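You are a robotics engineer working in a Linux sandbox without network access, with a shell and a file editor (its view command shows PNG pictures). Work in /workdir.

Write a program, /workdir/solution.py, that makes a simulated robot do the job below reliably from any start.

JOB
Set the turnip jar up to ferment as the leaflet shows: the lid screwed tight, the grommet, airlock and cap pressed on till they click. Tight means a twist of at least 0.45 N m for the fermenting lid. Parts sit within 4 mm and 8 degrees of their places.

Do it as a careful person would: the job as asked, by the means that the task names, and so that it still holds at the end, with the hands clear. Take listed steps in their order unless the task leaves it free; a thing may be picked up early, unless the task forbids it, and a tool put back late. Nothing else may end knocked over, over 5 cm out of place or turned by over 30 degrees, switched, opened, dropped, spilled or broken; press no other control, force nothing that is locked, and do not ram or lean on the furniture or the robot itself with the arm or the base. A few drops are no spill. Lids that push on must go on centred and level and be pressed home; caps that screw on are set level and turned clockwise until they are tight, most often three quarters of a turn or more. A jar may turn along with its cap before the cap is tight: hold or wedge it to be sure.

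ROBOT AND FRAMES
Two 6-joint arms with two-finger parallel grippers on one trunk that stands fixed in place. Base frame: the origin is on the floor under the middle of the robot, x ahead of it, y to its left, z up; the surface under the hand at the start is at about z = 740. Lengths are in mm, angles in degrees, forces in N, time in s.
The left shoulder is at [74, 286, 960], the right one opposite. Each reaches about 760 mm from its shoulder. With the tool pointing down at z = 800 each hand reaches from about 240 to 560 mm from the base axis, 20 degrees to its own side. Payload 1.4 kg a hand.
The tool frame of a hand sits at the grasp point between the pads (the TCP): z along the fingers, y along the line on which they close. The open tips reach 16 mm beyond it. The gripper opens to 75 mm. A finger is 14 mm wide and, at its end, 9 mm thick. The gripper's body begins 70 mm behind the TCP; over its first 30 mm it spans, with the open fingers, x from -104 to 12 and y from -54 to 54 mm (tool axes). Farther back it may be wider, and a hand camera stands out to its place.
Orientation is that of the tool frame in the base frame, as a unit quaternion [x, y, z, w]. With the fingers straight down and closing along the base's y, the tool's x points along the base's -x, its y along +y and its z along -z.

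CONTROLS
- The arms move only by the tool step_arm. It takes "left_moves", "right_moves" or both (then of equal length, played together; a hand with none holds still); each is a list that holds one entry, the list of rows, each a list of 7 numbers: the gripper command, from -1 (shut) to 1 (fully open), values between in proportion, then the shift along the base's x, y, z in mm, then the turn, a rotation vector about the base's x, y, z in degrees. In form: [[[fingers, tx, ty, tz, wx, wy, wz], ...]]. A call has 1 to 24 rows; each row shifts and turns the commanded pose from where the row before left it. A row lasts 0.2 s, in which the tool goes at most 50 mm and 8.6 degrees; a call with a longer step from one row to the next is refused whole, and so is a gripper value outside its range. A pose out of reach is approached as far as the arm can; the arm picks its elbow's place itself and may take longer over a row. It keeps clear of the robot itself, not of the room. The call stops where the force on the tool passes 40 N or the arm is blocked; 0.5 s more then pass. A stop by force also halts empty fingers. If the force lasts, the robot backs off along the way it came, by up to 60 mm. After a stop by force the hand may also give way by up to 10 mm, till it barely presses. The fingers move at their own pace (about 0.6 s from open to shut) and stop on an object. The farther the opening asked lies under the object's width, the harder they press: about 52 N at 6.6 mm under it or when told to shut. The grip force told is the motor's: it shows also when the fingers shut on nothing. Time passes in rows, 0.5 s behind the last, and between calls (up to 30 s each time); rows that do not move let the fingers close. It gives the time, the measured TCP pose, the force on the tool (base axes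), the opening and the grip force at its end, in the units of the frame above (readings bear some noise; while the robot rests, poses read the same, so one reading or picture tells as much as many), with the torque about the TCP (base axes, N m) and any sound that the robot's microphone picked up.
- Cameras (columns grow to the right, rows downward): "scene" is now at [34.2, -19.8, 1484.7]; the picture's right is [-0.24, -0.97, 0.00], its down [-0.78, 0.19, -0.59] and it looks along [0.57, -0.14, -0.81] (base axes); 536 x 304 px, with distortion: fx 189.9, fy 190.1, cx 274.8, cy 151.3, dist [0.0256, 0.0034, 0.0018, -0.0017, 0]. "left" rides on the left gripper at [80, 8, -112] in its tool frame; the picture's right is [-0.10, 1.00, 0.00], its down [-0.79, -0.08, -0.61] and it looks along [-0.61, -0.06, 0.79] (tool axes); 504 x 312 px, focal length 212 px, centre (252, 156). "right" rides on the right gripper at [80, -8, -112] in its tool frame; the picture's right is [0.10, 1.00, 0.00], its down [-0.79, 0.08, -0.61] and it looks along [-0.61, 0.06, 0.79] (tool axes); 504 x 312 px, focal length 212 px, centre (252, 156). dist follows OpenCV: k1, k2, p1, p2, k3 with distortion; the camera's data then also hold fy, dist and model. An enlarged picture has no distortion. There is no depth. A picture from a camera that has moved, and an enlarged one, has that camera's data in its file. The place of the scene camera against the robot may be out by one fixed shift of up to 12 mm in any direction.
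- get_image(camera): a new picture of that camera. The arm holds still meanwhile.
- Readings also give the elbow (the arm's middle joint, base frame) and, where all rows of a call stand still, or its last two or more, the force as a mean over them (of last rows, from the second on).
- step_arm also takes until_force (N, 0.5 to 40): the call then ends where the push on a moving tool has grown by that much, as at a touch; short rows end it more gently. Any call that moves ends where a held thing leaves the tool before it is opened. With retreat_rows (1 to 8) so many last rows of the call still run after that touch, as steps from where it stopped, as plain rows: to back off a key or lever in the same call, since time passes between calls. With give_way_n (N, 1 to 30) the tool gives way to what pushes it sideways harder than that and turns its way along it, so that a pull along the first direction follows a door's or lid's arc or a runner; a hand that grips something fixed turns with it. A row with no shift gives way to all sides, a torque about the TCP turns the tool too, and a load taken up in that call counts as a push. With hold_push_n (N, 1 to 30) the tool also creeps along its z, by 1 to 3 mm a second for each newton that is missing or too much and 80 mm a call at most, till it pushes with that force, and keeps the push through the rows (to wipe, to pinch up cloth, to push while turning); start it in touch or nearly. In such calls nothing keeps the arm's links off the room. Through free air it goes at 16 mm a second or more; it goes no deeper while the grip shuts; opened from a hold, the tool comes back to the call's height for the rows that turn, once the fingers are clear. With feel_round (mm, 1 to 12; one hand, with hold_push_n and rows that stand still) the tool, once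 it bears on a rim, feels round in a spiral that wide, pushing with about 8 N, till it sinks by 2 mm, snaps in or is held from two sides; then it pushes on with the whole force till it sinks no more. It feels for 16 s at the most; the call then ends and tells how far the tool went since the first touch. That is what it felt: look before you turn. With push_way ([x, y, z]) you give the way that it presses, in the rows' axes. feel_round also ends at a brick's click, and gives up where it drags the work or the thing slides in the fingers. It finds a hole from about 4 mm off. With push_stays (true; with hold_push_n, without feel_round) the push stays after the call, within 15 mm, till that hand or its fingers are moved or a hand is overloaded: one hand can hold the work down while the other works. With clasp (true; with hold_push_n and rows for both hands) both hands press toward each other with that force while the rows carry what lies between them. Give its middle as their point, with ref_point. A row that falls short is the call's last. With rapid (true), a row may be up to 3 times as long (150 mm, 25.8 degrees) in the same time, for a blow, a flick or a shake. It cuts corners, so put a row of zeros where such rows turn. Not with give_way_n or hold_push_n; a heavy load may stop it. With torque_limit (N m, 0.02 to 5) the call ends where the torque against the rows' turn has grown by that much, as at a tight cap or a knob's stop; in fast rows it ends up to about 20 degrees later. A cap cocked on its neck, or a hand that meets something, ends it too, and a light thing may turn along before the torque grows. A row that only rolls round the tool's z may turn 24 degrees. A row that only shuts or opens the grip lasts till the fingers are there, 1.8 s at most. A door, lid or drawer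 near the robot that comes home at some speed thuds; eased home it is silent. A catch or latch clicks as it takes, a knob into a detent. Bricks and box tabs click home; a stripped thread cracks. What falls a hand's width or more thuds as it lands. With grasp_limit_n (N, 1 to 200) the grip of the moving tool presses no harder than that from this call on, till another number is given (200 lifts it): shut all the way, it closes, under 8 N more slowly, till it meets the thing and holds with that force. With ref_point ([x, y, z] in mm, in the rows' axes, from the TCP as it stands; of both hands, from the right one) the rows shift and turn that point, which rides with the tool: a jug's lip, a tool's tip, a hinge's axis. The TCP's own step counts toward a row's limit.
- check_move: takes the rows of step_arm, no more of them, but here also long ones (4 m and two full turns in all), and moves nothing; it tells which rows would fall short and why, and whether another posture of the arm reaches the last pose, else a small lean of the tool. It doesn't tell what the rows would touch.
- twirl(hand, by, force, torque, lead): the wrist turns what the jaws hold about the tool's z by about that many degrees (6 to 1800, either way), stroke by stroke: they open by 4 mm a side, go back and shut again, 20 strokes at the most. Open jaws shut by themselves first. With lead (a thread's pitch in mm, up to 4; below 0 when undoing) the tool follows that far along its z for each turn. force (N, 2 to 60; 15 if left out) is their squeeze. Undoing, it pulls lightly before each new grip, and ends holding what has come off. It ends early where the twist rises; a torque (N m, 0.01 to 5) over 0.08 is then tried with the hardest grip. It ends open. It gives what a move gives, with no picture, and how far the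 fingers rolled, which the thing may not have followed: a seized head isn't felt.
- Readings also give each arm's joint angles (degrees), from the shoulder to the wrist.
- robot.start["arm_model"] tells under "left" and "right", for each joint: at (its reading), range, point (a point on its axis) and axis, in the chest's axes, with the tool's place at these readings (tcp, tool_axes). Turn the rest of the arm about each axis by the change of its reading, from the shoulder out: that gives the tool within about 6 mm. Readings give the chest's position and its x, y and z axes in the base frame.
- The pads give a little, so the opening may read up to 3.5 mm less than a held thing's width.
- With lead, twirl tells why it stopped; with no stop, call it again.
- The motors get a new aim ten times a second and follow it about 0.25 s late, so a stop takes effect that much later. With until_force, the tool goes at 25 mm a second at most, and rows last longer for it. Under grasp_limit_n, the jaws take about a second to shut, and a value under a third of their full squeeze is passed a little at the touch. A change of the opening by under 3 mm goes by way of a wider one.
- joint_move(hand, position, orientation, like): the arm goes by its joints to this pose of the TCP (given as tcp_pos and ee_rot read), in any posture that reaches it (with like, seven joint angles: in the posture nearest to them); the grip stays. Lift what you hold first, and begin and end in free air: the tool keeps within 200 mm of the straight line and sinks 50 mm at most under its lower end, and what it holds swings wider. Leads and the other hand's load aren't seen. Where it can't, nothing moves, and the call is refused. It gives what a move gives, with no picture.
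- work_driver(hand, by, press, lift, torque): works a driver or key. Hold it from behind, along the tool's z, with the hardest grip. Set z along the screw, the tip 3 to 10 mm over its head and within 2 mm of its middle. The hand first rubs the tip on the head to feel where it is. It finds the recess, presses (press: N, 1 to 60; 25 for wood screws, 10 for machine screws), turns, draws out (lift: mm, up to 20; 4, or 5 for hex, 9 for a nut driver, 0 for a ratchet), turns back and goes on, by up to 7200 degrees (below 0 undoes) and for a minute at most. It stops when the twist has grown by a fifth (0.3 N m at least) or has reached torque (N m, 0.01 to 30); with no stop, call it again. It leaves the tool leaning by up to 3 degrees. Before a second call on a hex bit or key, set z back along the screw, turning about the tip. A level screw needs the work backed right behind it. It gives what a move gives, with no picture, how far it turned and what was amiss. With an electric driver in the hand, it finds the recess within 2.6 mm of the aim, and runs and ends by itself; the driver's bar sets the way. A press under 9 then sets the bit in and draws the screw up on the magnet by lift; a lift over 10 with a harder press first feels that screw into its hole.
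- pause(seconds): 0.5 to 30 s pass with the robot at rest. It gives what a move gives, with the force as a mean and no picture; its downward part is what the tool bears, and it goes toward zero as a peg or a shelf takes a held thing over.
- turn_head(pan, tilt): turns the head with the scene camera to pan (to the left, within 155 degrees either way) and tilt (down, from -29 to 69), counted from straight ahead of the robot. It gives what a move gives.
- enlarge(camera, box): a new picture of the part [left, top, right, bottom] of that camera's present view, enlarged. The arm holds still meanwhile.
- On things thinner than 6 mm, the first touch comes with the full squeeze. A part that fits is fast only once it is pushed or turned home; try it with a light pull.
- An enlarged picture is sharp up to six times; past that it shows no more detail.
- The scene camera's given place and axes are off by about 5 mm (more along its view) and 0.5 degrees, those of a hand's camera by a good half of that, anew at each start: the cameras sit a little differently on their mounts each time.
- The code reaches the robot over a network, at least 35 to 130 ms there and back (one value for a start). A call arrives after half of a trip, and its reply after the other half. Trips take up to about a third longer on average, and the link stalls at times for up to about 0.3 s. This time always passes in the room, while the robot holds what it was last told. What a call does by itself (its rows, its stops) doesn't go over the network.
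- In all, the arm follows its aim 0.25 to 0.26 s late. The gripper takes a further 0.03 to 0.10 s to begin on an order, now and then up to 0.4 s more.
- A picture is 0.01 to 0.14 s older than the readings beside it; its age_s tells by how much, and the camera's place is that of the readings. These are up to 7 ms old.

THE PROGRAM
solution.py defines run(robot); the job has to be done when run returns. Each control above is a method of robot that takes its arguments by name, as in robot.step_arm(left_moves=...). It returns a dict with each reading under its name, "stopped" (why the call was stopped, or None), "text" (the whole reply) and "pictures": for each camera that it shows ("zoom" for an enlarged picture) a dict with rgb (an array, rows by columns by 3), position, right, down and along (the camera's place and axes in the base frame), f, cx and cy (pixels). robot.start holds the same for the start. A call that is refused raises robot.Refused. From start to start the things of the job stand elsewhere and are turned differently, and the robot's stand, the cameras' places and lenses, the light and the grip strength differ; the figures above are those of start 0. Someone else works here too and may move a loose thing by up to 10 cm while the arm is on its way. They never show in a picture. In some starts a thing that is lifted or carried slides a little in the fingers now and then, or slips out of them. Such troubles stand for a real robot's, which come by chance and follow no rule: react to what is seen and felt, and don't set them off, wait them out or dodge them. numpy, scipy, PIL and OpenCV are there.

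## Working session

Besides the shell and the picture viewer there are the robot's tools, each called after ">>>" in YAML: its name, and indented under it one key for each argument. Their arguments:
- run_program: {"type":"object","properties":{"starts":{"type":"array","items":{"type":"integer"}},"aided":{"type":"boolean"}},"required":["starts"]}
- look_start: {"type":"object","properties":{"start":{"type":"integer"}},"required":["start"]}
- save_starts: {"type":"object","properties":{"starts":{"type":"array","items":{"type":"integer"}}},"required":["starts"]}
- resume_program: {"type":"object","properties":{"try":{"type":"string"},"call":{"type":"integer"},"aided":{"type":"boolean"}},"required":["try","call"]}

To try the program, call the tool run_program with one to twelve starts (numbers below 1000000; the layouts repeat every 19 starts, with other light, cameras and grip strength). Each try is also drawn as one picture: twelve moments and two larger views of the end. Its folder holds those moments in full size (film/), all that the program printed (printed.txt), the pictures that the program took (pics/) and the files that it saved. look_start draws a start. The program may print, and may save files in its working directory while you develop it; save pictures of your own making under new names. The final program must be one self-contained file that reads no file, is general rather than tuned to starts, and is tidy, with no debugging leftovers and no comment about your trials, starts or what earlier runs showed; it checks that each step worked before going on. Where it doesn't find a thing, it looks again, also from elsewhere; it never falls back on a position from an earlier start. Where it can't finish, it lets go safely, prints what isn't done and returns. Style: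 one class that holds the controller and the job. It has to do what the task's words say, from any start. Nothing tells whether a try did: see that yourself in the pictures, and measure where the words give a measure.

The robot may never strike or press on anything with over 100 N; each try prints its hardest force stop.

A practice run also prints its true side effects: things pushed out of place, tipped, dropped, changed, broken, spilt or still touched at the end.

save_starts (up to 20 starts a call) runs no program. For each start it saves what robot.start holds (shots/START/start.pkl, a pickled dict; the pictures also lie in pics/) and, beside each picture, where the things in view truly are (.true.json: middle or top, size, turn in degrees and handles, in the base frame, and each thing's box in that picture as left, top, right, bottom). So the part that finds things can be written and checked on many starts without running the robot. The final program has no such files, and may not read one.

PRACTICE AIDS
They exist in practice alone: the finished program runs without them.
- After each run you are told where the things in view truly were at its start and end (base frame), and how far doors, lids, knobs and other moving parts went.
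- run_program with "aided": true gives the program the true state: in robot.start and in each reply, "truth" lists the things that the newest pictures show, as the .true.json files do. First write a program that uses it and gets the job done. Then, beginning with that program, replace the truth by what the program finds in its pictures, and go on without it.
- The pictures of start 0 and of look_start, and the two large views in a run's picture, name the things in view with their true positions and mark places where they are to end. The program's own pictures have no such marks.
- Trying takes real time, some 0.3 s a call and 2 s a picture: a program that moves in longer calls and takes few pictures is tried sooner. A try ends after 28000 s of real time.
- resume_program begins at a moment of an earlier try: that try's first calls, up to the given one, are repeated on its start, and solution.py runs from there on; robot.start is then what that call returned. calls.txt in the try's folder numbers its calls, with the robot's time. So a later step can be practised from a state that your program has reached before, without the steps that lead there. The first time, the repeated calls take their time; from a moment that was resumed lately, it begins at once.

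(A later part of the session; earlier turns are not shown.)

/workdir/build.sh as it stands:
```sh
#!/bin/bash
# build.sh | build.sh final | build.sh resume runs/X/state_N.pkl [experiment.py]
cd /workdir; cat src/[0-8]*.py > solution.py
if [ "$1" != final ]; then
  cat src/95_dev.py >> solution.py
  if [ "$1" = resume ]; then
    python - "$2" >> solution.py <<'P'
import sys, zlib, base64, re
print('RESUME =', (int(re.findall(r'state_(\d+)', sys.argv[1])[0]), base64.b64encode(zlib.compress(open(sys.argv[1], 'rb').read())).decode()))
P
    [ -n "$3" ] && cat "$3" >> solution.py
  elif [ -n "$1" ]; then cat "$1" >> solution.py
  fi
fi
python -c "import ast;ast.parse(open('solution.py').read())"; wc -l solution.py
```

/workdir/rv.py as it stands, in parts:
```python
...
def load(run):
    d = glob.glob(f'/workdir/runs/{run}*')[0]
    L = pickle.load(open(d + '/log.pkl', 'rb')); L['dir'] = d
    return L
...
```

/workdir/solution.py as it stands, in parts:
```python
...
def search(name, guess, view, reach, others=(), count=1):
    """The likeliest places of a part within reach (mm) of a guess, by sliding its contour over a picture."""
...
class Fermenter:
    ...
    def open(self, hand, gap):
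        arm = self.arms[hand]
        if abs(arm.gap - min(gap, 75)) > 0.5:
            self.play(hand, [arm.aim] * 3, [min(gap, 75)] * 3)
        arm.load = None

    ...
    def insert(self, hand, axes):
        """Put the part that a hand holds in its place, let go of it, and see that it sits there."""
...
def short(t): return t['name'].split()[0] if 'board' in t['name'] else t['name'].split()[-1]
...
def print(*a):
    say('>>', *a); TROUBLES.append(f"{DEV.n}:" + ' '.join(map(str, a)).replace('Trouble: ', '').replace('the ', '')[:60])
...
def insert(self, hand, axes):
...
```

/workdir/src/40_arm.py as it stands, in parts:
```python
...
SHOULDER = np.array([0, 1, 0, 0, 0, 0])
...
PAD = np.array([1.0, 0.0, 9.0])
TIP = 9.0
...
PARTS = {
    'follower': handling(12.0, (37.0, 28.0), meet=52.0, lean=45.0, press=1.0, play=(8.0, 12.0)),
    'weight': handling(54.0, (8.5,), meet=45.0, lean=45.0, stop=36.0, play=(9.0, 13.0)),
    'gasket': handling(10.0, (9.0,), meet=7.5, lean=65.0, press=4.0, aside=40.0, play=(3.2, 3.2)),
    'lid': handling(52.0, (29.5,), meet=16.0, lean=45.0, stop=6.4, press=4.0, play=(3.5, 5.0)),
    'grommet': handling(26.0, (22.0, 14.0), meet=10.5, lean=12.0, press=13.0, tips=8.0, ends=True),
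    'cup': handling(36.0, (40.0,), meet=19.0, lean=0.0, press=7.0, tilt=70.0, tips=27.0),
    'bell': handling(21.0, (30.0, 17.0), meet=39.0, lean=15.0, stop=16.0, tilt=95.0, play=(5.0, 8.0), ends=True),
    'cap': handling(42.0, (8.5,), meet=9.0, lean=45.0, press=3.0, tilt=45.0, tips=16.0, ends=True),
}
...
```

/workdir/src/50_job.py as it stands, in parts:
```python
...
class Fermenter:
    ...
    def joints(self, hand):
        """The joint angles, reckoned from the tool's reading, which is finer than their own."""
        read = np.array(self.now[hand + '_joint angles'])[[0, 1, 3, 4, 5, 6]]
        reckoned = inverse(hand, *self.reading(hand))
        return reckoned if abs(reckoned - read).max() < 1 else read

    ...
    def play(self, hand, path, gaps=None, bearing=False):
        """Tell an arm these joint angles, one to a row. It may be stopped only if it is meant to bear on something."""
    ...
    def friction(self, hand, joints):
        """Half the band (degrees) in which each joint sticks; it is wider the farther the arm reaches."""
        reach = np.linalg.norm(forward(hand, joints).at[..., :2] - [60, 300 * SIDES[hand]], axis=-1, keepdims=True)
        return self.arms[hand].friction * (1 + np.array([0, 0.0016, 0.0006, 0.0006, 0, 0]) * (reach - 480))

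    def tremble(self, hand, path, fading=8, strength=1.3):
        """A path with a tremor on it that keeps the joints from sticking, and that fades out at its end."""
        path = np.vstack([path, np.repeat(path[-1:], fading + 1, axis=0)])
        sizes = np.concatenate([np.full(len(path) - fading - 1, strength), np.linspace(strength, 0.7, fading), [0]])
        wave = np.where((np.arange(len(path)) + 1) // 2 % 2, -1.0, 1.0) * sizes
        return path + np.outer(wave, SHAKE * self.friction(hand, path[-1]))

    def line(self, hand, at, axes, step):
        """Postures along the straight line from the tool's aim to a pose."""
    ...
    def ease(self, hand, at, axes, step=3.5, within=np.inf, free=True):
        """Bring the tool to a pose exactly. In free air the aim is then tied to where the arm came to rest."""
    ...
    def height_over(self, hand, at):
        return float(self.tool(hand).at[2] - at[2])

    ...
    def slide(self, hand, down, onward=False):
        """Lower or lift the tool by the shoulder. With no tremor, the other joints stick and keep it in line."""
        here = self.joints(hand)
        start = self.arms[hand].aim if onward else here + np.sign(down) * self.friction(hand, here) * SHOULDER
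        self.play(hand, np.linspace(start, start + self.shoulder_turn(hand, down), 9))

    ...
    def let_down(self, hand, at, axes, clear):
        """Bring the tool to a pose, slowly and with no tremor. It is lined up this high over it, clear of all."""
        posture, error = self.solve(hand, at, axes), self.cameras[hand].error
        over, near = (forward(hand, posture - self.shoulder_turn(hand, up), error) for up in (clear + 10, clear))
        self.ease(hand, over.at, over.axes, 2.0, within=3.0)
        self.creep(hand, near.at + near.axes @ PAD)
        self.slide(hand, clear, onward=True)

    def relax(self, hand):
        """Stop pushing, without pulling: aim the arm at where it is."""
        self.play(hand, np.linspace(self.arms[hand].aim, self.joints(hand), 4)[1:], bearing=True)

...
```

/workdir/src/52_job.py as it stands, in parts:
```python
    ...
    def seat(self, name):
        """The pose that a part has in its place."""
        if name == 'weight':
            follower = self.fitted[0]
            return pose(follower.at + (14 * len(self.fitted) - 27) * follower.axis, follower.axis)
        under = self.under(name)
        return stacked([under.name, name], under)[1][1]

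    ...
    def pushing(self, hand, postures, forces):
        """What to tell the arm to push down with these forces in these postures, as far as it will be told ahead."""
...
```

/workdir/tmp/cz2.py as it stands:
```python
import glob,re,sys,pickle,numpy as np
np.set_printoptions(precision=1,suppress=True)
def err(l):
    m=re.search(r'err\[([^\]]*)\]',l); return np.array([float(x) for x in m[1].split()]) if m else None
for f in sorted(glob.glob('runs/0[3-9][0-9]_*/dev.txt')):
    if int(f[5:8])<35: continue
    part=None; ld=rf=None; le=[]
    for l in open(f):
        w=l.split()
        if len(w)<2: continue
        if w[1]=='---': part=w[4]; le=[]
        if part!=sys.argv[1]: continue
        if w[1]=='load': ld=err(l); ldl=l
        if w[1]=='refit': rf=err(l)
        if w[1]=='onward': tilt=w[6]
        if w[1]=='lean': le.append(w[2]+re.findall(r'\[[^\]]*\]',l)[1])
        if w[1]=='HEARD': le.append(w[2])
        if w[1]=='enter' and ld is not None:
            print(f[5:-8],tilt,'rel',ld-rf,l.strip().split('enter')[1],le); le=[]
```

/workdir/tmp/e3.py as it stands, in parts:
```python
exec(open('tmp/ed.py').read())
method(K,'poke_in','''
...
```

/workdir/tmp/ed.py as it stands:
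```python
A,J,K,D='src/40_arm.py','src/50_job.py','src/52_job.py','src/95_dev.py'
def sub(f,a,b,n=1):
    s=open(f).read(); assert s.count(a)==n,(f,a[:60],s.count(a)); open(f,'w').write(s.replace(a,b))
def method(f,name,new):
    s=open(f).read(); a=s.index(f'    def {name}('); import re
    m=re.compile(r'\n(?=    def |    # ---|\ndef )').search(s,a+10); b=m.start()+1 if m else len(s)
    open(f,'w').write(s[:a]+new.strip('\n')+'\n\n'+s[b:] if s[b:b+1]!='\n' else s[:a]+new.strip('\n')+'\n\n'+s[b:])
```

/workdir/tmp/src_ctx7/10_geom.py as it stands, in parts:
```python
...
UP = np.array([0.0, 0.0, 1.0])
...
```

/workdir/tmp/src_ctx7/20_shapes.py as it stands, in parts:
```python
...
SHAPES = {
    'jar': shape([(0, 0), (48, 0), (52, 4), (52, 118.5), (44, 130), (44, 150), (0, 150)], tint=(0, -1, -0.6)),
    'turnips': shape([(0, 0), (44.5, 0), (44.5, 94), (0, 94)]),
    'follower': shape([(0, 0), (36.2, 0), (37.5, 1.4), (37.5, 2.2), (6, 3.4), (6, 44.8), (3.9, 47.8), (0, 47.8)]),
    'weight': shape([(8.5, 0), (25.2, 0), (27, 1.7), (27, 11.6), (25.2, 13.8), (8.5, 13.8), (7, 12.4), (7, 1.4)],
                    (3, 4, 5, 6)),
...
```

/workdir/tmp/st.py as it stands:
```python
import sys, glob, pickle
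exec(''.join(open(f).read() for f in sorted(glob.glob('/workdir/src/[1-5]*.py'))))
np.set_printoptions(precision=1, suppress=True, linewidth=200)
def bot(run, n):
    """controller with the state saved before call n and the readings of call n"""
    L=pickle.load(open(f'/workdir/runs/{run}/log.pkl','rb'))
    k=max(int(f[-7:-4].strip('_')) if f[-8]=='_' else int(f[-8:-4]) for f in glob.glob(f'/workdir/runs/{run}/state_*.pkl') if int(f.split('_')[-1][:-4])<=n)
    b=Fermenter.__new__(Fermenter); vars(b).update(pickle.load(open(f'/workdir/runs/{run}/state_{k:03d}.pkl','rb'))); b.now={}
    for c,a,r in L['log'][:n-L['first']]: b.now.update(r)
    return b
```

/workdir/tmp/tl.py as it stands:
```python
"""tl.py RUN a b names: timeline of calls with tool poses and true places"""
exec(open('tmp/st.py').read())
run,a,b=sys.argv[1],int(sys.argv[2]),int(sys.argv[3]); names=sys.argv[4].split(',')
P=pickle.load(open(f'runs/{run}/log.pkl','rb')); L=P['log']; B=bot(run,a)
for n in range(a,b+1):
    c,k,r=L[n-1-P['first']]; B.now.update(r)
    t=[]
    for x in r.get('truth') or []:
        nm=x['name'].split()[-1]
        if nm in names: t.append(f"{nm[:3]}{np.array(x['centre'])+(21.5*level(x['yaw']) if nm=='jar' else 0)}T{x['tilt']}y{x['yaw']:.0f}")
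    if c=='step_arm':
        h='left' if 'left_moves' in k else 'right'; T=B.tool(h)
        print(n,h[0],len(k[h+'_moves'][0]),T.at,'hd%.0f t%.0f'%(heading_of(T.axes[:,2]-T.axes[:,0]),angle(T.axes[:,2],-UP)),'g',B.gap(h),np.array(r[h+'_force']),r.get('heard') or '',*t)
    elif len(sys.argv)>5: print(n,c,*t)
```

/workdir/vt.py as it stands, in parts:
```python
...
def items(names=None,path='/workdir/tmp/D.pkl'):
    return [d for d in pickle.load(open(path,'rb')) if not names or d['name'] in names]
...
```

```bash
cd /workdir && grep -E "creep|slide|HEARD|across|X e|RAISE|press_home|lean|confirm" runs/051_start63/dev.txt | cut -c1-130
```

```text
[352]   creep 7 from [ 1.   0.2 10.1] to [0.2 0.6 0.4] lowest 0.4
[353]   slide 5.5 tips [-0.2  0.3 -0.1] [-2.9, -2.6, 0.9] true [ 0.  0. 20.]
[357] HEARD snap [-1.5, -1.2, 4.5]
[358] press_home grommet high3.3 clicks 1 [('gro', 914.0, 0)]
[360] confirm grommet sc0.92/0.88 off [ 0.3  0.1 -0.7] [403.8   8.4 913.9] T0.5 err[-0.2 -6.6 -0.1] T0 y-91
[406]   creep 15 from [-2.2 -1.6  6.5] to [ 0.4 -0.  -0.9] lowest -0.9
[407]   slide 5.5 tips [ 0.5 -0.9 12.2] [-2.1, -1.5, 0.6] true [ 0.  0. 46.]
[411] HEARD snap [-2.4, -2.6, 3.7]
[412] press_home cup high12.3 clicks 2 [('gro', 914.0, 0), ('cup', 940.0, 0)]
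[414] confirm cup sc0.81/0.97 off [ 0.6 -0.1 -1. ] [403.7   8.3 939.8] T1.1 err[-0.3 -6.7 -0.2] T0 y-43
[451]   creep 13 from [-1.7 -2.7  8.3] to [-0.2 -0.6  0.5] lowest 0.5
[452]   slide 17.7 bell [-0.2 -0.5 28.9] [-2.5, -1.6, -0.6] true [-1. -1. 41.]
[456] confirm bell sc0.80/1.00 off [-0.9 -0.6 -0.3] [403.3   7.7 950.7] T0.8 err[ 0.3 -6.3 -0.3] T0 y118
[481] across ['sc0.74/0.51', 'sc0.71/0.87'] miss [-1.3 -1.1  0. ] rel [-0.5  0.5 20.5] true [ 0.  0. 53.]
[489]   creep 7 from [-1.1  0.3  5.8] to [-0.1  0.4 -1.6] lowest -1.6
[490]   slide 10.0 cap [-0.2  0.2  7.5] [-1.6, -1.0, 1.3] true [-1.  1. 40.]
[491]   lean 1.3 1.2 [-0.3 -0.4 -0.2] [0.1, 0.6, -0.8] [402.8   5.8 978.6] T1.3 err[-1.2 -9.2 -0.4] T1 y-23
[492]   lean 1.3 2.5 [-0.4 -0.4 -3.7] [0.2, 0.3, 0.0] [402.6   5.8 973.9] T0.8 err[-1.4 -8.2 -0.1] T0 y-23
[492] X entered True [('gro', 914.0, 0), ('cup', 940.0, 0), ('cap', 974.0, 0)]
[494]   slide -16.0 cap [-0.8 -0.8 15.6] [0.7, 1.5, -2.2] true [-1. -1. 47.]
[499] across ['sc0.79/0.48', 'sc0.72/0.93'] miss [-1.  -0.8  0. ] rel [ 1.  -0.2 25.4] true [ 1.  0. 58.]
[506]   creep 5 from [-0.1 -0.5  8.4] to [0.1 0.3 1.4] lowest 1.4
[507]   slide 10.0 cap [-0.1  0.3  6.9] [-1.9, -2.3, 0.4] true [ 0.  0. 40.]
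[508]   lean 1.3 1.2 [-0.3 -0.4 -0.2] [1.0, 1.1, 0.2] [402.7   6.3 977.7] T0.8 err[-1.3 -8.7 -0.3] T1 y-23
[509]   lean 1.3 2.5 [-0.6 -0.3 -0.4] [1.8, 1.8, 1.4] [402.3   6.4 976.3] T0.6 err[-1.7 -8.6  0.3] T1 y-23
[509] X entered True [('gro', 914.0, 0), ('cup', 940.0, 0), ('cap', 976.0, 1)]
[511]   slide -16.0 cap [-1.  -0.7 21.1] [0.4, 0.2, -1.2] true [-1. -1. 53.]
[516] across ['sc0.74/0.51', 'sc0.73/0.93'] miss [-1.1 -0.9  0. ] rel [ 0.9  1.3 26.2] true [ 1.  1. 58.]
[533]   creep 16 from [-1.6 -0.3  5.2] to [ 0.6  0.5 -0.6] lowest -0.6
[534]   slide 10.0 cap [-0.5 -0.3  6.8] [-3.9, -3.4, 0.6] true [-1.  0. 40.]
[535]   lean 1.3 1.2 [ 0.5 -1.1 -0.5] [0.8, 0.3, 0.3] [403.2   5.6 977.4] T1.1 err[-0.8 -8.4 -0.6] T1 y-23
[536]   lean 1.3 2.5 [ 0.1 -0.8 -3.3] [0.4, 0.5, 1.1] [402.8   5.9 973.1] T0.9 err[-1.2 -8.1 -0.9] T1 y-23
[536] X entered True [('gro', 914.0, 0), ('cup', 940.0, 0), ('cap', 974.0, 1)]
[538]   slide -16.0 cap [ 0.7 -2.2 18.1] [1.7, 1.7, 0.2] true [-1. -1. 50.]
[543] across ['sc0.76/0.51', 'sc0.72/0.92'] miss [-1.1 -0.9  0. ] rel [ 1.4 -0.  24.3] true [ 1.  0. 57.]
[555]   creep 11 from [-1.  -0.4  4.9] to [ 0.6  0.1 -0.8] lowest -0.8
[556]   slide 10.0 cap [-0.1  0.1  6.5] [-3.1, -1.9, 2.5] true [ 0.  0. 40.]
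[557]   lean 1.3 1.2 [ 0.1 -0.7 -1.3] [-1.1, 0.9, -0.3] [403.    5.9 976.3] T1.1 err[-1.  -8.1 -0.7] T1 y-23
[557] X entered True [('gro', 914.0, 0), ('cup', 940.0, 0), ('cap', 977.0, 1)]
[559]   slide -16.0 cap [-0.5 -1.4 21.9] [1.3, 1.6, -0.5] true [-1. -1. 54.]
[564] across ['sc0.75/0.52', 'sc0.68/0.92'] miss [-1.2 -1.  -0. ] rel [ 0.1  0.5 24.6] true [ 0.  0. 57.]
[582]   creep 17 from [-1.6 -1.3  5.1] to [ 0.7  0.5 -3. ] lowest -3.0
[583]   slide 10.0 cap [-0.5  0.   4.1] [-1.1, -0.4, 0.5] true [ 0.  0. 37.]
[583] X entered True [('gro', 914.0, 0), ('cup', 940.0, 0), ('cap', 977.0, 1)]
[585]   slide -16.0 cap [-1.1 -0.1 17.7] [0.7, 0.6, -1.3] true [-1. -1. 49.]
[590] across ['sc0.76/0.52', 'sc0.73/0.93'] miss [-1.1 -0.9 -0. ] rel [ 0.5  0.4 25. ] true [ 0.  0. 57.]
[600]   creep 8 from [-0.4 -0.3 11.2] to [-0.2 -0.4 -4.4] lowest -4.4
[601]   slide 10.0 cap [0.3 0.3 2. ] [-1.2, -1.3, 0.3] true [ 0. -1. 35.]
[601] X entered True [('gro', 914.0, 0), ('cup', 940.0, 0), ('cap', 975.0, 1)]
[603]   slide -16.0 cap [-0.6 -0.  17. ] [2.2, 1.1, -0.4] true [ 0. -1. 49.]
[608] across ['sc0.74/0.53', 'sc0.72/0.89'] miss [-1.5 -1.3 -0. ] rel [-0.5  0.1 25. ] true [-1.  0. 57.]
[617]   creep 8 from [-1.9 -0.4  6. ] to [ 0.6  0.1 -1.4] lowest -1.4
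[618]   slide 10.0 cap [0.  0.2 7.8] [-0.9, -0.3, 2.2] true [-1.  1. 40.]
[619]   lean 1.3 1.2 [ 0.  -0.6 -2.9] [-0.5, -0.3, -0.6] [402.5   5.7 975.9] T1.7 err[-1.5 -8.3 -0.1] T1 y-23
[619] X entered True [('gro', 914.0, 0), ('cup', 940.0, 0), ('cap', 976.0, 1)]
[621]   slide -16.0 cap [ 0.5 -1.7 15.6] [2.1, 1.0, -2.8] true [ 0. -1. 47.]
[629] across ['sc0.78/0.50', 'sc0.72/0.84'] miss [-1.1 -0.9  0. ] rel [ 0.7 -0.4 16.4] true [ 0. -1. 49.]
[639]   creep 9 from [-1.   0.5 10.2] to [ 0.1 -0.  -3.5] lowest -3.5
[640]   slide 10.0 cap [ 0.6 -0.9  6. ] [-3.0, -3.8, -0.3] true [ 0.  0. 39.]
[641]   lean 1.3 1.2 [ 0.5 -1.1 -2.8] [0.4, 0.0, -0.8] [403.3   5.1 974.7] T1.2 err[-0.7 -8.9 -0.3] T1 y-23
[654]   creep 5 from [-0.1 -0.7 12. ] to [ 0.4 -0.1 -0.6] lowest -0.6
[655]   slide 5.5 tips [-0.1  0.4  0.3] [-1.6, -1.2, 1.7] true [ 0.  0. 33.]
[664]   slide -10.0 tips [ 0.2  2.9 12.6] [0.5, 0.9, -2.4] true [ 0.  0. 33.]
[670]   creep 5 from [-1.3 -1.2 10.2] to [-0.3  0.1 -0.5] lowest -0.5
[671]   slide 5.5 tips [ 0.3 -0.1  0.8] [-1.9, -1.8, -0.2] true [ 0.  0. 33.]
[681]   slide -10.0 tips [1.8 2.9 8.9] [1.3, 1.5, -1.3] true [ 0.  0. 33.]
[688]   creep 6 from [-1.1  0.  11.3] to [ 0.   0.3 -2.2] lowest -2.2
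[689]   slide 5.5 tips [-0.2 -0.2  0.5] [-2.5, -1.6, 1.1] true [ 0.  0. 33.]
[700]   slide -10.0 tips [ 0.3 -1.5 10.6] [4.3, 3.0, 0.5] true [ 0. -1. 33.]
[706]   creep 5 from [ 0.1 -2.1  9.8] to [-0.  -0.1  0.9] lowest 0.9
[707]   slide 5.5 tips [-0.1  0.3  0.9] [-2.6, -2.3, 0.0] true [ 0. -1. 33.]
[719]   slide -10.0 tips [ 1.5  0.5 10.4] [2.8, 2.2, -0.1] true [ 0.  0. 33.]
[719] press_home cap high1.0 clicks 2 [('gro', 914.0, 0), ('cup', 940.0, 0), ('cap', 973.0, 0)]
[721] confirm cap sc0.92/1.00 off [2.  1.8 0.5] [403.8   8.  973. ] T0.9 err[-0.2 -7.  -0. ] T0 y-27
[721] RAISE step RuntimeError('the cap has not gone home') sc0.92/1.00
[759] across ['sc0.85/0.63', 'sc0.77/0.88'] miss [-0.9  0.8 -0. ] rel [ 0.4 -1.  20.9] true [ 0. -1. 53.]
[766]   creep 6 from [-0.5  0.4  9.2] to [-0.2  0.1 -0.9] lowest -0.9
[767]   slide 10.0 cap [-0.1  0.1  0.6] [-3.2, 1.6, 0.0] true [ 0. -1. 34.]
[787]   creep 13 from [-0.1  0.4  9.4] to [-0.1 -0.2 -1.8] lowest -2.4
[788]   slide 5.5 tips [ 1.1 -1.3  2.7] [-0.6, 1.0, 0.7] true [ 0.  0. 33.]
[793] HEARD snap [1.1, -1.2, 0.1]
[794] press_home cap high1.0 clicks 3 [('gro', 914.0, 0), ('cup', 940.0, 0), ('cap', 973.0, 0)]
[796] confirm cap sc0.92/1.00 off [ 1.6 -1.7  0.7] [405.3   6.5 974.6] T0.3 err[ 1.3 -8.5  1.6] T0 y-29
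```

```bash
cd /workdir && python tmp/tl.py 051_start63 700 720 cap,cup | cut -c1-170; python tmp/tl.py 051_start63 788 794 cap,cup | cut -c1-170; python tmp/cz2.py cap | tail -32 | cut -c1-200
```

```text
700 r 9 [ 402.4    3.5 1007.5] hd40 t28 g 15.7 [4.3 3.  0.5]  cup[404.  15. 940.]T0y-43 cap[404.  14. 973.]T0y-26
701 r 13 [ 401.9    2.6 1011.6] hd40 t29 g 15.7 [-1.3 -1.6 -1.3]  cup[404.  15. 940.]T0y-43 cap[404.  14. 973.]T0y-26
702 r 3 [ 401.5    3.1 1011.5] hd40 t29 g 15.7 [ 0.  -1.  -0.6]  cup[404.  15. 940.]T0y-43 cap[404.  14. 973.]T0y-26
703 r 3 [ 401.9    2.8 1011.3] hd40 t29 g 15.7 [-1.7 -1.8 -0.7]  cup[404.  15. 940.]T0y-43 cap[404.  14. 973.]T0y-26
704 r 3 [ 401.1    3.9 1010.5] hd40 t29 g 15.7 [-1.4 -2.1 -0.3]  cup[404.  15. 940.]T0y-43 cap[404.  14. 973.]T0y-26
705 r 3 [ 401.6    4.6 1004.9] hd40 t28 g 15.7 [-1.9 -2.4 -0.4]  cup[404.  15. 940.]T0y-43 cap[404.  14. 973.]T0y-26
706 r 3 [ 401.9    4.7 1002.8] hd40 t28 g 15.7 [-2.6 -2.9 -0.4]  cup[404.  15. 940.]T0y-43 cap[404.  14. 973.]T0y-26
707 r 9 [402.2   5.4 997.9] hd40 t27 g 15.7 [-2.6 -2.3  0. ]  cup[404.  15. 940.]T0y-43 cap[404.  14. 973.]T0y-26
708 r 2 [402.2   5.2 997.5] hd40 t27 g 15.7 [-3.5 -3.8 -0.2]  cup[404.  15. 940.]T0y-43 cap[404.  14. 973.]T0y-26
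709 r 2 [402.1   5.1 996.9] hd40 t27 g 15.7 [-4.1 -4.6  1.1]  cup[404.  15. 940.]T0y-43 cap[404.  15. 973.]T0y-26
710 r 2 [402.    5.  996.7] hd40 t27 g 15.7 [-1.4 -1.8  4. ]  cup[404.  15. 940.]T0y-43 cap[404.  15. 973.]T0y-26
711 r 2 [402.    5.1 996.3] hd40 t27 g 15.8 [-5.1 -5.1  2.2]  cup[404.  15. 940.]T0y-43 cap[404.  15. 973.]T1y-26
712 r 2 [401.9   5.  996.1] hd40 t27 g 15.8 [-2.6 -1.9  5.2]  cup[404.  15. 940.]T0y-43 cap[404.  15. 973.]T1y-26
713 r 2 [402.4   4.6 995.8] hd40 t27 g 15.8 [-2.5 -2.8  6.3]  cup[404.  15. 940.]T0y-43 cap[404.  15. 973.]T1y-26
714 r 10 [402.1   5.6 998. ] hd40 t27 g 15.7 [-1.9 -3.2 -1.9]  cup[404.  15. 940.]T0y-43 cap[404.  15. 973.]T0y-26
715 r 10 [402.3   5.6 998.1] hd40 t27 g 15.7 [ 1.2 -0.6  0.9]  cup[404.  15. 940.]T0y-43 cap[404.  15. 973.]T0y-26
716 r 10 [402.5   5.8 998. ] hd40 t27 g 15.7 [-0.4 -1.7 -0.6]  cup[404.  15. 940.]T0y-43 cap[404.  15. 973.]T0y-27
717 r 10 [403.2   5.7 998. ] hd40 t27 g 15.7 [-0.9 -1.9 -1.6]  cup[404.  15. 940.]T0y-43 cap[404.  15. 973.]T0y-27
718 r 3 [403.6   5.4 998.1] hd40 t27 g 15.7 [-1.8 -0.4 -1.4]  cup[404.  15. 940.]T0y-43 cap[404.  15. 973.]T0y-27
719 r 9 [ 403.6    5.5 1007.3] hd40 t28 g 15.7 [ 2.8  2.2 -0.1]  cup[404.  15. 940.]T0y-43 cap[404.  15. 973.]T0y-27
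720 r 17 [ 402.4    4.7 1062.9] hd40 t30 g 15.7 [1.2 0.5 1.2]  cup[404.  15. 940.]T0y-43 cap[404.  15. 973.]T0y-27
788 l 9 [ 404.1    8.6 1000.7] hd-40 t33 g 15.7 [-0.6  1.   0.7]  cup[404.  15. 940.]T0y-43 cap[404.  15. 973.]T0y-28
789 l 2 [404.4   8.6 998. ] hd-40 t32 g 15.7 [-1.3  2.6 -0.4]  cup[404.  15. 940.]T0y-43 cap[404.  14. 973.]T0y-28
790 l 2 [404.    8.5 997.6] hd-40 t32 g 15.7 [-2.3  2.5  1.3]  cup[404.  15. 940.]T0y-43 cap[404.  14. 973.]T0y-28
791 l 2 [404.1   8.7 997.1] hd-40 t32 g 15.7 [-3.2  2.5  2.2]  cup[404.  15. 940.]T0y-43 cap[404.  14. 973.]T0y-28
792 l 10 [403.4   9.  999. ] hd-40 t33 g 15.7 [-0.4  0.1 -0.3]  cup[404.  15. 940.]T0y-43 cap[404.  15. 973.]T0y-29
793 l 10 [ 403.5    8.6 1000.7] hd-40 t33 g 15.7 [ 1.1 -1.2  0.1] snap cup[404.  15. 940.]T0y-43 cap[404.  15. 973.]T0y-29
794 l 3 [ 403.5    8.7 1000.6] hd-40 t33 g 15.7 [ 0.9 -1.   0.2]  cup[404.  15. 940.]T0y-43 cap[404.  15. 973.]T0y-29
043_start34 tilt25 rel [0.8 0.6 0.9]  True [0.3 0.1 2.2] 9.0 []
043_start35 tilt35 rel [ 0.  -0.2  0.5]  True [ 0.6 -0.7  4.1] 9.0 []
043_start37 tilt55 rel [-0.3 -1.1  2.6]  True [-0.7  0.4  4.1] 9.0 ['pop', '1.3[-3.  -1.3 -5.1]', '1.3[-0.7  0.4 -0.4]']
045_start42 tilt40 rel [ 0.3 -0.3  1.1]  True [0.1 1.  2.3] 9.0 []
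045_start51 tilt35 rel [0.5 0.8 0.8]  True [0.4 0.2 2.5] 9.0 []
045_start56 tilt25 rel [ 0.5 -0.3  0.5]  True [0.8 1.5 2. ] 9.0 []
045_start56 tilt30 rel [ 1.   0.  -1.3]  True [1.5 0.2 0.1] 9.0 []
045_start65 tilt45 rel [-0.8 -0.8  1. ]  True [0.1 0.4 0.4] 9.0 []
046_start57 tilt45 rel [ 1.1 -0.8 -0.1]  False [-1.3 -1.1 15.4] 9.0 []
046_start57 tilt45 rel [ 0.7 -0.8 -0.3]  False [ 0.1 -0.7  9.7] 9.0 ['pop']
046_start57 tilt45 rel [ 0.4  0.3 -0.1]  False [ 0.5 -2.4 13.2] 9.0 []
046_start57 tilt45 rel [-0.4  0.9  0.9]  True [-0.3  1.9  3. ] 9.0 []
046_start60 tilt35 rel [ 0.3 -1.   0.8]  False [ 0.9 -0.1 17. ] 9.0 ['pop']
046_start60 tilt35 rel [ 1.6 -1.  -1.3]  True [0.5 0.4 2. ] 9.0 []
046_start62 tilt35 rel [ 0.  -0.2 -0.6]  True [ 1.3 -0.1  2.2] 9.0 []
046_start63 tilt25 rel [ 1.4  0.  -0.1]  False [-1.5 -1.2 15.6] 9.0 ['pop']
046_start63 tilt25 rel [ 0.4 -0.5  0.7]  True [0.2 0.7 2.3] 9.0 []
047_start63 tilt35 rel [ 0.2 -0.2 -0.2]  True [-0.2 -1.7  1.9] 9.0 []
049_start63 tilt25 rel [1.  0.1 0.4]  True [-0.1 -0.6  2. ] 9.0 ['1.3[-0.1 -0.6 -2.6]']
049_start63 tilt25 rel [ 1.3  0.2 -0.2]  True [-1.2 -1.1  3. ] 9.0 ['pop', '1.3[-2.3 -1.7 -0.3]', '1.3[-1.2 -1.1 -2.5]']
050_start63 tilt25 rel [0.7 0.1 0.5]  False [ 0.4 -0.9  6.9] 9.0 ['1.3[-0.5 -1.3 -1.5]', '1.3[ 0.4 -0.9 -2.8]']
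050_start63 tilt25 rel [ 1.   0.7 -0.1]  True [ 0.5 -1.3  2.3] 9.0 ['1.3[ 0.5 -1.3 -4.4]']
050_start63 tilt30 rel [ 0.   0.3 -0.3]  True [-0.3 -0.4  0.2] 9.0 []
051_start63 tilt25 rel [ 0.7 -0.1  0. ]  True [-0.4 -0.4  1.6] 9.0 ['1.3[-0.3 -0.4 -0.2]', '1.3[-0.4 -0.4 -3.7]']
051_start63 tilt25 rel [ 0.9  0.1 -0.3]  True [-0.6 -0.3  4.3] 9.0 ['1.3[-0.3 -0.4 -0.2]', '1.3[-0.6 -0.3 -0.4]']
051_start63 tilt25 rel [0.6 0.9 0.3]  True [ 0.1 -0.8  1. ] 9.0 ['1.3[ 0.5 -1.1 -0.5]', '1.3[ 0.1 -0.8 -3.3]']
051_start63 tilt25 rel [ 1.4  0.3 -0.5]  True [ 0.1 -0.7  4.2] 9.0 ['1.3[ 0.1 -0.7 -1.3]']
051_start63 tilt25 rel [1.  0.7 0. ]  True [-0.5  0.   4.1] 9.0 []
051_start63 tilt25 rel [1.5 0.6 0.1]  True [0.3 0.3 2. ] 9.0 []
051_start63 tilt25 rel [1.4 0.2 0.3]  True [ 0.  -0.6  3.9] 9.0 ['1.3[ 0.  -0.6 -2.9]']
051_start63 tilt25 rel [ 1.6  0.9 -0.3]  True [ 0.5 -1.1  2.2] 9.0 ['1.3[ 0.5 -1.1 -2.8]']
051_start63 tilt30 rel [ 0.7 -0.1  0.1]  True [-0.1  0.1  0.6] 9.0 []
```

```bash
cd /workdir && cat > tmp/q2.py <<'E'
import pickle,numpy as np,sys,glob,re
sys.path.insert(0,'.')
import solution as S
np.set_printoptions(precision=1,suppress=True,linewidth=200)
for d in sorted(glob.glob('runs/0[2-5]*_start*')):
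    try: lines=open(d+'/dev.txt').read().split('\n')
    except Exception: continue
    i=[k for k,l in enumerate(lines) if 'step 8 cap' in l]
    if not i or int(d[5:8])<30: continue
    lines=lines[i[0]:]
    L=pickle.load(open(d+'/log.pkl','rb')); f=L['first']
    ent=None
    for l in lines:
        n=int(re.match(r'\[(\d+)\]',l).group(1)) if l.startswith('[') else None
        if 'enter ' in l: ent=n
        if 'HEARD snap' in l:
            c,k,r=L['log'][n-f-1]; h='left' if 'left_moves' in k else 'right'
            prev=[(len(L['log'][m-f-1][1].get(h+'_moves',[[]])[0]),L['log'][m-f-1][2][h+'_force'][2]) for m in range(n-4,n+1)]
            t={S.short(x):(x['centre'],x['tilt']) for x in r.get('truth') or []}
            print(d[5:],n,'since enter',n-ent if ent else None,'gap',r[h+'_finger_gap'],prev,np.array(t['cap'][0])-t['cup'][0] if 'cap' in t and 'cup' in t else '')
        if 'cap has not gone home' in l and 'RAISE' in l: print(d[5:],n,'NOT HOME')
E
python tmp/q2.py | cut -c1-190
```

```text
031_start14 633 since enter 16 gap 15.8 [(2, 6.4), (2, 8.5), (2, 6.2), (3, 1.6), (13, -2.2)] [ 0.  0. 33.]
031_start18 583 NOT HOME
031_start18 622 since enter 5 gap 15.8 [(3, -0.4), (3, 1.7), (18, -2.5), (3, -0.7), (12, 1.7)] [ 0. -1. 33.]Traceback (most recent call last):
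  File "/workdir/tmp/q2.py", line 18, in <module>
    prev=[(len(L['log'][m-f-1][1].get(h+'_moves',[[]])[0]),L['log'][m-f-1][2][h+'_force'][2]) for m in range(n-4,n+1)]
                                                           ~~~~~~~~~~~~~~~~~~^^^^^^^^^^^^
KeyError: 'right_force'
```

```bash
cd /workdir && sed -i "s/L\['log'\]\[m-f-1\]\[2\]\[h+'_force'\]\[2\]/L['log'][m-f-1][2].get(h+'_force',[0,0,0])[2]/" tmp/q2.py && python tmp/q2.py | cut -c1-150 | sed 's/since enter/se/'
```

```text
031_start14 633 se 16 gap 15.8 [(2, 6.4), (2, 8.5), (2, 6.2), (3, 1.6), (13, -2.2)] [ 0.  0. 33.]
031_start18 583 NOT HOME
031_start18 622 se 5 gap 15.8 [(3, -0.4), (3, 1.7), (18, -2.5), (3, -0.7), (12, 1.7)] [ 0. -1. 33.]
031_start9 574 se None gap 40.3 [(0, 0), (11, -0.1), (12, 0.8), (10, -0.8), (14, -1.4)] [-1.  0. 34.]
035_start4 761 se 6 gap 15.8 [(3, 1.4), (16, -0.4), (3, 0.0), (13, 0.6), (7, 3.7)] [ 0.  0. 33.]
035_start9 627 se 31 gap 16.1 [(2, 9.2), (2, 9.9), (2, 10.3), (3, -0.6), (14, 0.5)] [ 1.  0. 33.]
036_start38 606 se 7 gap 15.7 [(16, -0.9), (3, -0.1), (10, -0.3), (11, -1.8), (7, -0.2)] [ 0.  0. 33.]
036_start46 619 se 5 gap 16.2 [(3, 2.2), (3, 0.5), (18, -0.6), (3, -0.1), (14, 3.3)] [ 0.  0. 33.]
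036_start47 701 se 17 gap 15.7 [(2, 5.6), (2, 7.0), (2, 7.1), (3, 0.0), (13, -0.4)] [ 0.  0. 33.]
036_start55 573 NOT HOME
036_start55 624 se 16 gap 16.0 [(2, 6.6), (2, 8.9), (2, 6.3), (3, -3.1), (13, 0.2)] [ 0.  0. 33.]
042_start20 463 se 18 gap 15.9 [(10, 4.6), (10, 4.1), (10, 2.3), (2, 3.8), (5, -2.4)] [ 0.  0. 33.]
042_start21 483 se 17 gap 15.5 [(10, 0.7), (10, 1.3), (2, 8.5), (5, -0.8), (12, -1.1)] [ 0.  0. 33.]
042_start22 561 se 14 gap 15.8 [(2, 5.9), (10, 2.1), (10, 0.6), (10, -1.8), (10, -2.4)] [ 0.  0. 33.]
042_start24 499 se 16 gap 15.6 [(2, 4.6), (10, 3.2), (10, 2.2), (10, 3.0), (10, -1.8)] [ 0.  0. 33.]
043_start26 540 se 5 gap 16.1 [(3, 1.8), (3, -1.0), (18, -1.9), (3, 1.2), (13, -4.5)] [ 0.  0. 33.]
043_start29 501 se 6 gap 15.9 [(3, 2.6), (18, -1.0), (3, -0.1), (12, 2.2), (6, 0.1)] [ 0.  1. 33.]
043_start30 483 se 6 gap 16.1 [(3, 1.0), (18, 1.6), (3, -2.0), (12, 1.6), (7, 2.3)] [ 0.  0. 33.]
043_start31 505 se 15 gap 16.1 [(2, 6.9), (10, 2.2), (10, 1.2), (10, -0.3), (10, -0.6)] [ 0.  0. 33.]
043_start32 725 se 8 gap 15.7 [(3, 0.3), (12, -3.0), (12, 0.8), (11, 0.3), (10, -2.1)] [ 0.  0. 33.]
043_start34 491 se 15 gap 15.8 [(2, 2.5), (10, 1.6), (10, 1.3), (10, -1.1), (10, -1.5)] [ 0.  0. 33.]
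043_start35 514 se 15 gap 15.8 [(2, 8.0), (10, -0.2), (10, -0.2), (10, 0.4), (10, 0.2)] [ 1.  0. 33.]
043_start37 530 se 6 gap 15.8 [(3, -0.7), (18, -1.5), (3, -1.4), (12, 0.2), (10, 0.5)] [ 0.  0. 34.]
045_start42 612 se 11 gap 15.8 [(7, 1.6), (2, 3.1), (2, 2.1), (2, 3.9), (10, -2.2)] [-1. -1. 33.]
045_start51 548 se 7 gap 15.8 [(18, -1.0), (3, 1.0), (11, 0.9), (11, -0.7), (9, 1.2)] [ 0.  0. 33.]
045_start56 593 NOT HOME
045_start56 640 se 6 gap 15.9 [(3, -2.3), (20, -2.7), (3, -2.6), (12, 3.7), (7, 0.5)] [ 0.  0. 33.]
045_start65 771 se 6 gap 16.0 [(3, -0.1), (18, -2.6), (3, -0.1), (12, 0.6), (7, -2.2)] [ 0.  0. 34.]
046_start57 750 se 19 gap 16.1 [(2, 6.4), (2, 8.2), (2, 8.6), (11, -0.2), (10, -2.9)] [ 0.  0. 33.]
046_start60 561 se 14 gap 15.8 [(2, -0.6), (2, 1.3), (2, 7.7), (2, 9.9), (2, 13.6)] [ 0.  1. 32.]
046_start62 594 se 16 gap 15.7 [(2, 7.4), (2, 4.8), (2, 8.9), (2, 9.2), (11, -0.5)] [ 1.  0. 33.]
046_start63 541 se 33 gap 16.0 [(2, 4.6), (2, 6.0), (2, 10.0), (2, 11.7), (2, 10.9)] [-1.  0. 32.]
047_start63 713 se 23 gap 15.7 [(2, 2.2), (2, 4.5), (2, 4.0), (10, -0.4), (10, 1.3)] [ 0.  0. 33.]
050_start63 668 NOT HOME
050_start63 722 se 17 gap 15.9 [(2, 1.5), (2, 4.9), (2, 4.3), (10, -0.2), (10, -0.8)] [ 0.  0. 33.]
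051_start63 721 NOT HOME
051_start63 793 se 26 gap 15.7 [(2, -0.4), (2, 1.3), (2, 2.2), (10, -0.3), (10, 0.1)] [ 0.  0. 33.]
```

```bash
cd /workdir && cat > tmp/q3.py <<'E'
import pickle,numpy as np,sys,glob,re
sys.path.insert(0,'.')
import solution as S
out={'grommet':[], 'cup':[]}
for d in sorted(glob.glob('runs/0[3-5]*_start*')):
    try: lines=open(d+'/dev.txt').read().split('\n'); L=pickle.load(open(d+'/log.pkl','rb')); f=L['first']
    except Exception: continue
    if int(d[5:8])<35: continue
    name=None
    for l in lines:
        m=re.search(r'--- step \d (\w+)',l)
        if m: name=m.group(1)
        if 'HEARD snap' in l and name in out:
            n=int(re.match(r'\[(\d+)\]',l).group(1)); c,k,r=L['log'][n-f-1]; h='left' if 'left_moves' in k else 'right'
            out[name].append(f"{d[6:8]}:r{len(k[h+'_moves'][0])}/{L['log'][n-f-2][2].get(h+'_force',[0,0,0])[2]:.0f}>{r[h+'_force'][2]:.0f}")
for k,v in out.items(): print(k,' '.join(v))
E
python tmp/q3.py
```

```text
grommet 35:r10/1>-1 35:r15/0>-1 35:r2/4>5 36:r2/4>6 36:r2/5>5 36:r2/6>6 36:r2/6>5 42:r22/0>-1 42:r2/3>6 42:r2/5>6 42:r2/5>5 43:r22/-0>1 43:r2/5>6 43:r2/3>5 43:r2/4>6 43:r2/3>5 43:r2/6>5 43:r2/5>3 43:r2/5>7 45:r2/3>7 45:r2/2>3 45:r2/5>6 45:r2/3>3 46:r2/4>5 46:r22/-0>0 46:r2/6>5 46:r2/4>5 47:r2/6>5 48:r2/4>4 49:r2/2>3 50:r2/3>4 51:r2/3>4
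cup 35:r2/3>5 35:r13/-3>-1 36:r2/4>2 36:r2/2>4 36:r13/-2>-4 36:r2/4>2 42:r2/4>2 42:r2/3>5 42:r2/3>4 42:r2/3>3 43:r2/5>4 43:r14/-0>-2 43:r2/5>7 43:r2/2>4 43:r22/-1>2 43:r2/4>6 43:r2/0>5 43:r2/5>2 45:r2/4>5 45:r2/4>8 45:r2/5>6 45:r16/-4>6 46:r2/3>5 46:r2/6>4 46:r2/1>2 46:r2/4>7 47:r2/4>4 48:r2/2>3 49:r2/4>5 50:r2/4>4 51:r2/3>4
```

```bash
cd /workdir && cat > tmp/e.py <<'E'
exec(open('tmp/ed.py').read())
method(K,'press_home','''
    def taps(self, hand, at, axes):
        """Paths that set the finger tips down on a spot again and again, and let them patter on it."""
        for up in (0.5, 0.0, 1.0, -0.5, 0.5, -1.0, 1.5, 0.0):
            self.ease(hand, at + 5 * UP, axes, 2.0)
            yield self.tremble(hand, self.line(hand, at + up * UP, axes, 1.5), 3, 1.1)
            yield self.tremble(hand, [self.arms[hand].aim] * 6, 3)
            self.relax(hand)

    def presses(self, hand, at, axes, high, force):
        """Paths that press ever harder. The shoulder is told ahead by as much as it sticks, so the push is straight."""
        for more in (0, 2, 4):
            self.let_down(hand, at + (high - 1.5) * UP, axes, 5.5)
            posture = self.joints(hand)
            for push in np.arange(force + more) + 1:
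                posture[1] = self.joints(hand)[1]
                yield self.pushing(hand, [posture] * 2, [push] * 2) + SHOULDER * self.friction(hand, posture)
            self.relax(hand)
            high = np.clip(self.height_over(hand, at), 1.0, high)
            self.slide(hand, -10.0)

    def press_home(self, hand, name, axes, high):
        """Press on a part, which stands so high over its seat, till it clicks. Light taps mostly do for the cap.

        The finger tips do it: were the part held, its click would jerk the joint under it open.
        """
        part, snaps = PARTS[name], self.snaps
        at = self.seat(name).at + (SHAPES[name].height / 2 + TIP) * UP - axes @ PAD
        self.ease(hand, at + (high + 10) * UP, axes, 2.5)
        self.open(hand, part.tips)
        taps = self.taps(hand, at, axes) if name == 'cap' else ()
        for path in itertools.chain(taps, self.presses(hand, at, axes, high, part.press)):
            if self.snaps == snaps:
                self.play(hand, path, bearing=True)
            if self.snaps > snaps:
                return self.relax(hand)
''')
sub(A,"meet=9.0, lean=45.0, press=3.0, tilt=45.0, tips=16.0","meet=9.0, lean=45.0, press=12.0, tilt=45.0, tips=16.0")
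sub(A,"press=7.0, tilt=70.0","press=8.0, tilt=70.0")
E
python tmp/e.py; ./build.sh final; awk 'length>120 {print FILENAME": "FNR": "length}' src/[0-8]*.py; cat src/10_geom.py | head -20; ls src
```

```text
2386 solution.py
src/40_arm.py: 87: 123
src/40_arm.py: 88: 122
src/50_job.py: 483: 121
src/50_job.py: 606: 121
src/50_job.py: 662: 121
src/50_job.py: 670: 125
src/52_job.py: 511: 121
import itertools
from types import SimpleNamespace as Data

import cv2
import numpy as np
from scipy.spatial.transform import Rotation

UP = np.array([0.0, 0.0, 1.0])
TABLE = 740.0
BOARD = 8.0


# ---------------------------------------------------------------- geometry

def norm(v):
    return float(np.linalg.norm(v))


def unit(v):
    v = np.asarray(v, float)
10_geom.py
20_shapes.py
30_vision.py
32_survey.py
40_arm.py
50_job.py
52_job.py
95_dev.py
base_dev.py
kin_dev.py
```

```bash
cd /workdir && for p in "src/40_arm.py 87" "src/40_arm.py 88" "src/50_job.py 483" "src/50_job.py 606" "src/50_job.py 662" "src/50_job.py 670" "src/52_job.py 511"; do set -- $p; sed -n "$2p" $1; done; awk '{ if (length>120) print FILENAME, FNR }' src/52_job.py; sed -n 20,72p src/10_geom.py; sed -n 1,60p src/20_shapes.py
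```

```text
    """Balls (x, y, z, radius) that cover a hand, in its tool frame: four for the tips, then the fingers, then the rest."""
    finger = [(3, 4.5, 11.5, 4.5), (-3, 4.5, 11.5, 4.5), (2, 4, -3, 6), (-14, 3, -4, 5), (0, 7, -22, 8), (-24, 6, -23, 7),
        """Look for missing parts of these kinds with the hand cameras: behind the jar first, then all over the table."""
                start.at += here.axes @ ((search(load.name, start, view, 10.0)[0].at - start.at) @ here.axes * [1, 0, 1])
        grid = np.array([(x, y, 0) for x in np.arange(self.edge + radius + 22, 600, 12.0) for y in range(-420, 421, 12)])
        best = {int(np.argmin(np.linalg.norm(grid[:, :2] - wish, axis=1) + 3 * np.maximum(60 - room, 0))) for wish in wishes}
        snug = lambda twists: SNUG + (max(np.median(running + twists[1:-1]), 0.1) if len(running + twists) > 2 else SNUG)
src/52_job.py 511
    v = np.asarray(v, float)
    return v / np.maximum(np.linalg.norm(v, axis=-1, keepdims=True), 1e-9)


def turn(vector):
    """Rotation matrix of a rotation vector in degrees."""
    return cv2.Rodrigues(np.radians(np.asarray(vector, float)))[0]


def turn_of(matrix):
    """Rotation vector of a rotation matrix, in degrees."""
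    return np.degrees(Rotation.from_matrix(matrix).as_rotvec())


def angle(a, b):
    return float(np.degrees(np.arccos(np.clip(unit(a) @ unit(b), -1, 1))))


def swing(a, b):
    """The shortest rotation vector that takes direction a to direction b."""
    across = np.cross(unit(a), unit(b))
    return (unit(across) if norm(across) > 1e-6 else frame(a)[:, 0]) * angle(a, b)


def frame(axis):
    """A right-handed frame whose third column is the axis."""
    z = unit(axis)
    x = np.eye(3)[0 if abs(z[0]) < 0.8 else 1]
    x = unit(x - z * (x @ z))
    return np.array([x, np.cross(z, x), z]).T


def level(heading):
    """The level unit vector with this heading in degrees."""
    return np.array([np.cos(np.radians(heading)), np.sin(np.radians(heading)), 0.0])


def heading_of(v):
    return float(np.degrees(np.arctan2(v[1], v[0])))


def wrap(degrees):
    return (degrees + 180) % 360 - 180


def ramp(x, zero, one):
    return np.clip((x - zero) / (one - zero), 0, 1)


def pose(at, axis=UP):
    """Pose of a round part: its middle, and its axis, which points up once it is fitted."""
    return Data(at=np.array(at, float), axis=unit(axis))


# ---------------------------------------------------------------- the parts

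def shape(outline, creases=(), gloss=0.4, tint=None):
    """A solid of revolution from its half section (radius, height), with its middle as origin.

    Creases are the corners of the section that show as edges inside the silhouette. A clear part
    has a tint: the mix of tone channels that grows where the part lies in front of something.
    """
    section = np.array(outline, float)
    height = section[:, 1].max()
    section[:, 1] -= height / 2
    return Data(section=section, creases=creases, gloss=gloss, tint=tint, clear=tint is not None, height=height,
                radius=section[:, 0].max())


SHAPES = {
    'jar': shape([(0, 0), (48, 0), (52, 4), (52, 118.5), (44, 130), (44, 150), (0, 150)], tint=(0, -1, -0.6)),
    'turnips': shape([(0, 0), (44.5, 0), (44.5, 94), (0, 94)]),
    'follower': shape([(0, 0), (36.2, 0), (37.5, 1.4), (37.5, 2.2), (6, 3.4), (6, 44.8), (3.9, 47.8), (0, 47.8)]),
    'weight': shape([(8.5, 0), (25.2, 0), (27, 1.7), (27, 11.6), (25.2, 13.8), (8.5, 13.8), (7, 12.4), (7, 1.4)],
                    (3, 4, 5, 6)),
    'gasket': shape([(35.2, 0), (38.2, 0), (38.4, 7), (45, 7), (45, 9.7), (35.2, 9.7)], (4, 5)),
    'lid': shape([(47.3, 0), (50, 0), (50, 19.8), (26, 19.8), (26, 35.8), (9, 35.8), (9, 17), (47.3, 17)],
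                 (0, 1, 2, 3, 4, 5)),
    'grommet': shape([(5.1, 0), (6.4, 0), (8.3, 2.4), (8.3, 10.5), (13, 10.5), (13, 21.3), (6.4, 21.3), (5.3, 20.2)],
                     (0, 4, 5, 6, 7)),
    'cup': shape([(0, 0), (4.4, 0), (4.8, 1.5), (4.8, 19), (16.6, 19), (17.8, 20.6), (17.8, 68), (0, 68)], (6,),
                 tint=(0, -1, -0.4)),
    'bell': shape([(9.5, 0), (10.5, 0), (10.5, 33.1), (9.6, 34), (0, 34), (0, 32), (9.5, 32)], (0, 1, 2)),
    'cap': shape([(19, 0), (21, 0), (21, 12.9), (20.1, 14), (0, 14), (0, 12), (19, 12)], (0, 1, 2)),
}

# Height of each part's middle over the jar's foot, once it is in its place.
SEATS = {'jar': 75.0, 'turnips': 53.0, 'follower': 122.0, 'weight': 109.0, 'gasket': 148.0, 'lid': 155.0,
         'grommet': 173.7, 'cup': 200.0, 'bell': 211.5, 'cap': 232.3}


def likeness(name, tone):
    """How much each pixel has the colour of a part, from 0 to 1.

    A tone is lightness, red over green and blue over green, as logs relative to the table top.
    """
    light, u, v = tone[..., 0], tone[..., 1], tone[..., 2]
    if name == 'turnips':
        return ramp(u, 0.15, 0.4) * ramp(v - 0.2 * u, -0.05, 0.05)
    if name == 'follower':
        return ramp(-u - v, 0.3, 0.6) * ramp(-u, 0.12, 0.25)
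    if name == 'weight':
        return ramp(u + 0.6 * v, 0.06, 0.13) * ramp(u, 0.58, 0.45) * ramp(v, 0.25, 0.15) * ramp(light, -0.1, -0.25)
    if name == 'gasket':
        return ramp(u, 0.25, 0.4) * ramp(v + 0.25 * u, 0.04, -0.08)
    if name == 'cap':
        return ramp(u, 0.35, 0.6) * ramp(v - 0.35 * u, 0.07, -0.03) * ramp(v + 0.25 * u, -0.03, 0.07)
    if name == 'bell':
        return ramp(v - u, 0.4, 0.75)
    if name == 'cup':
        return ramp(-u, 0.14, 0.22) * ramp(v, 0.0, 0.12) * ramp(light, -1.4, -1.1)
    if name == 'grommet':
        return ramp(light, -0.95, -1.35) * ramp(np.hypot(u + 0.1, v - 0.17), 0.45, 0.3)
```

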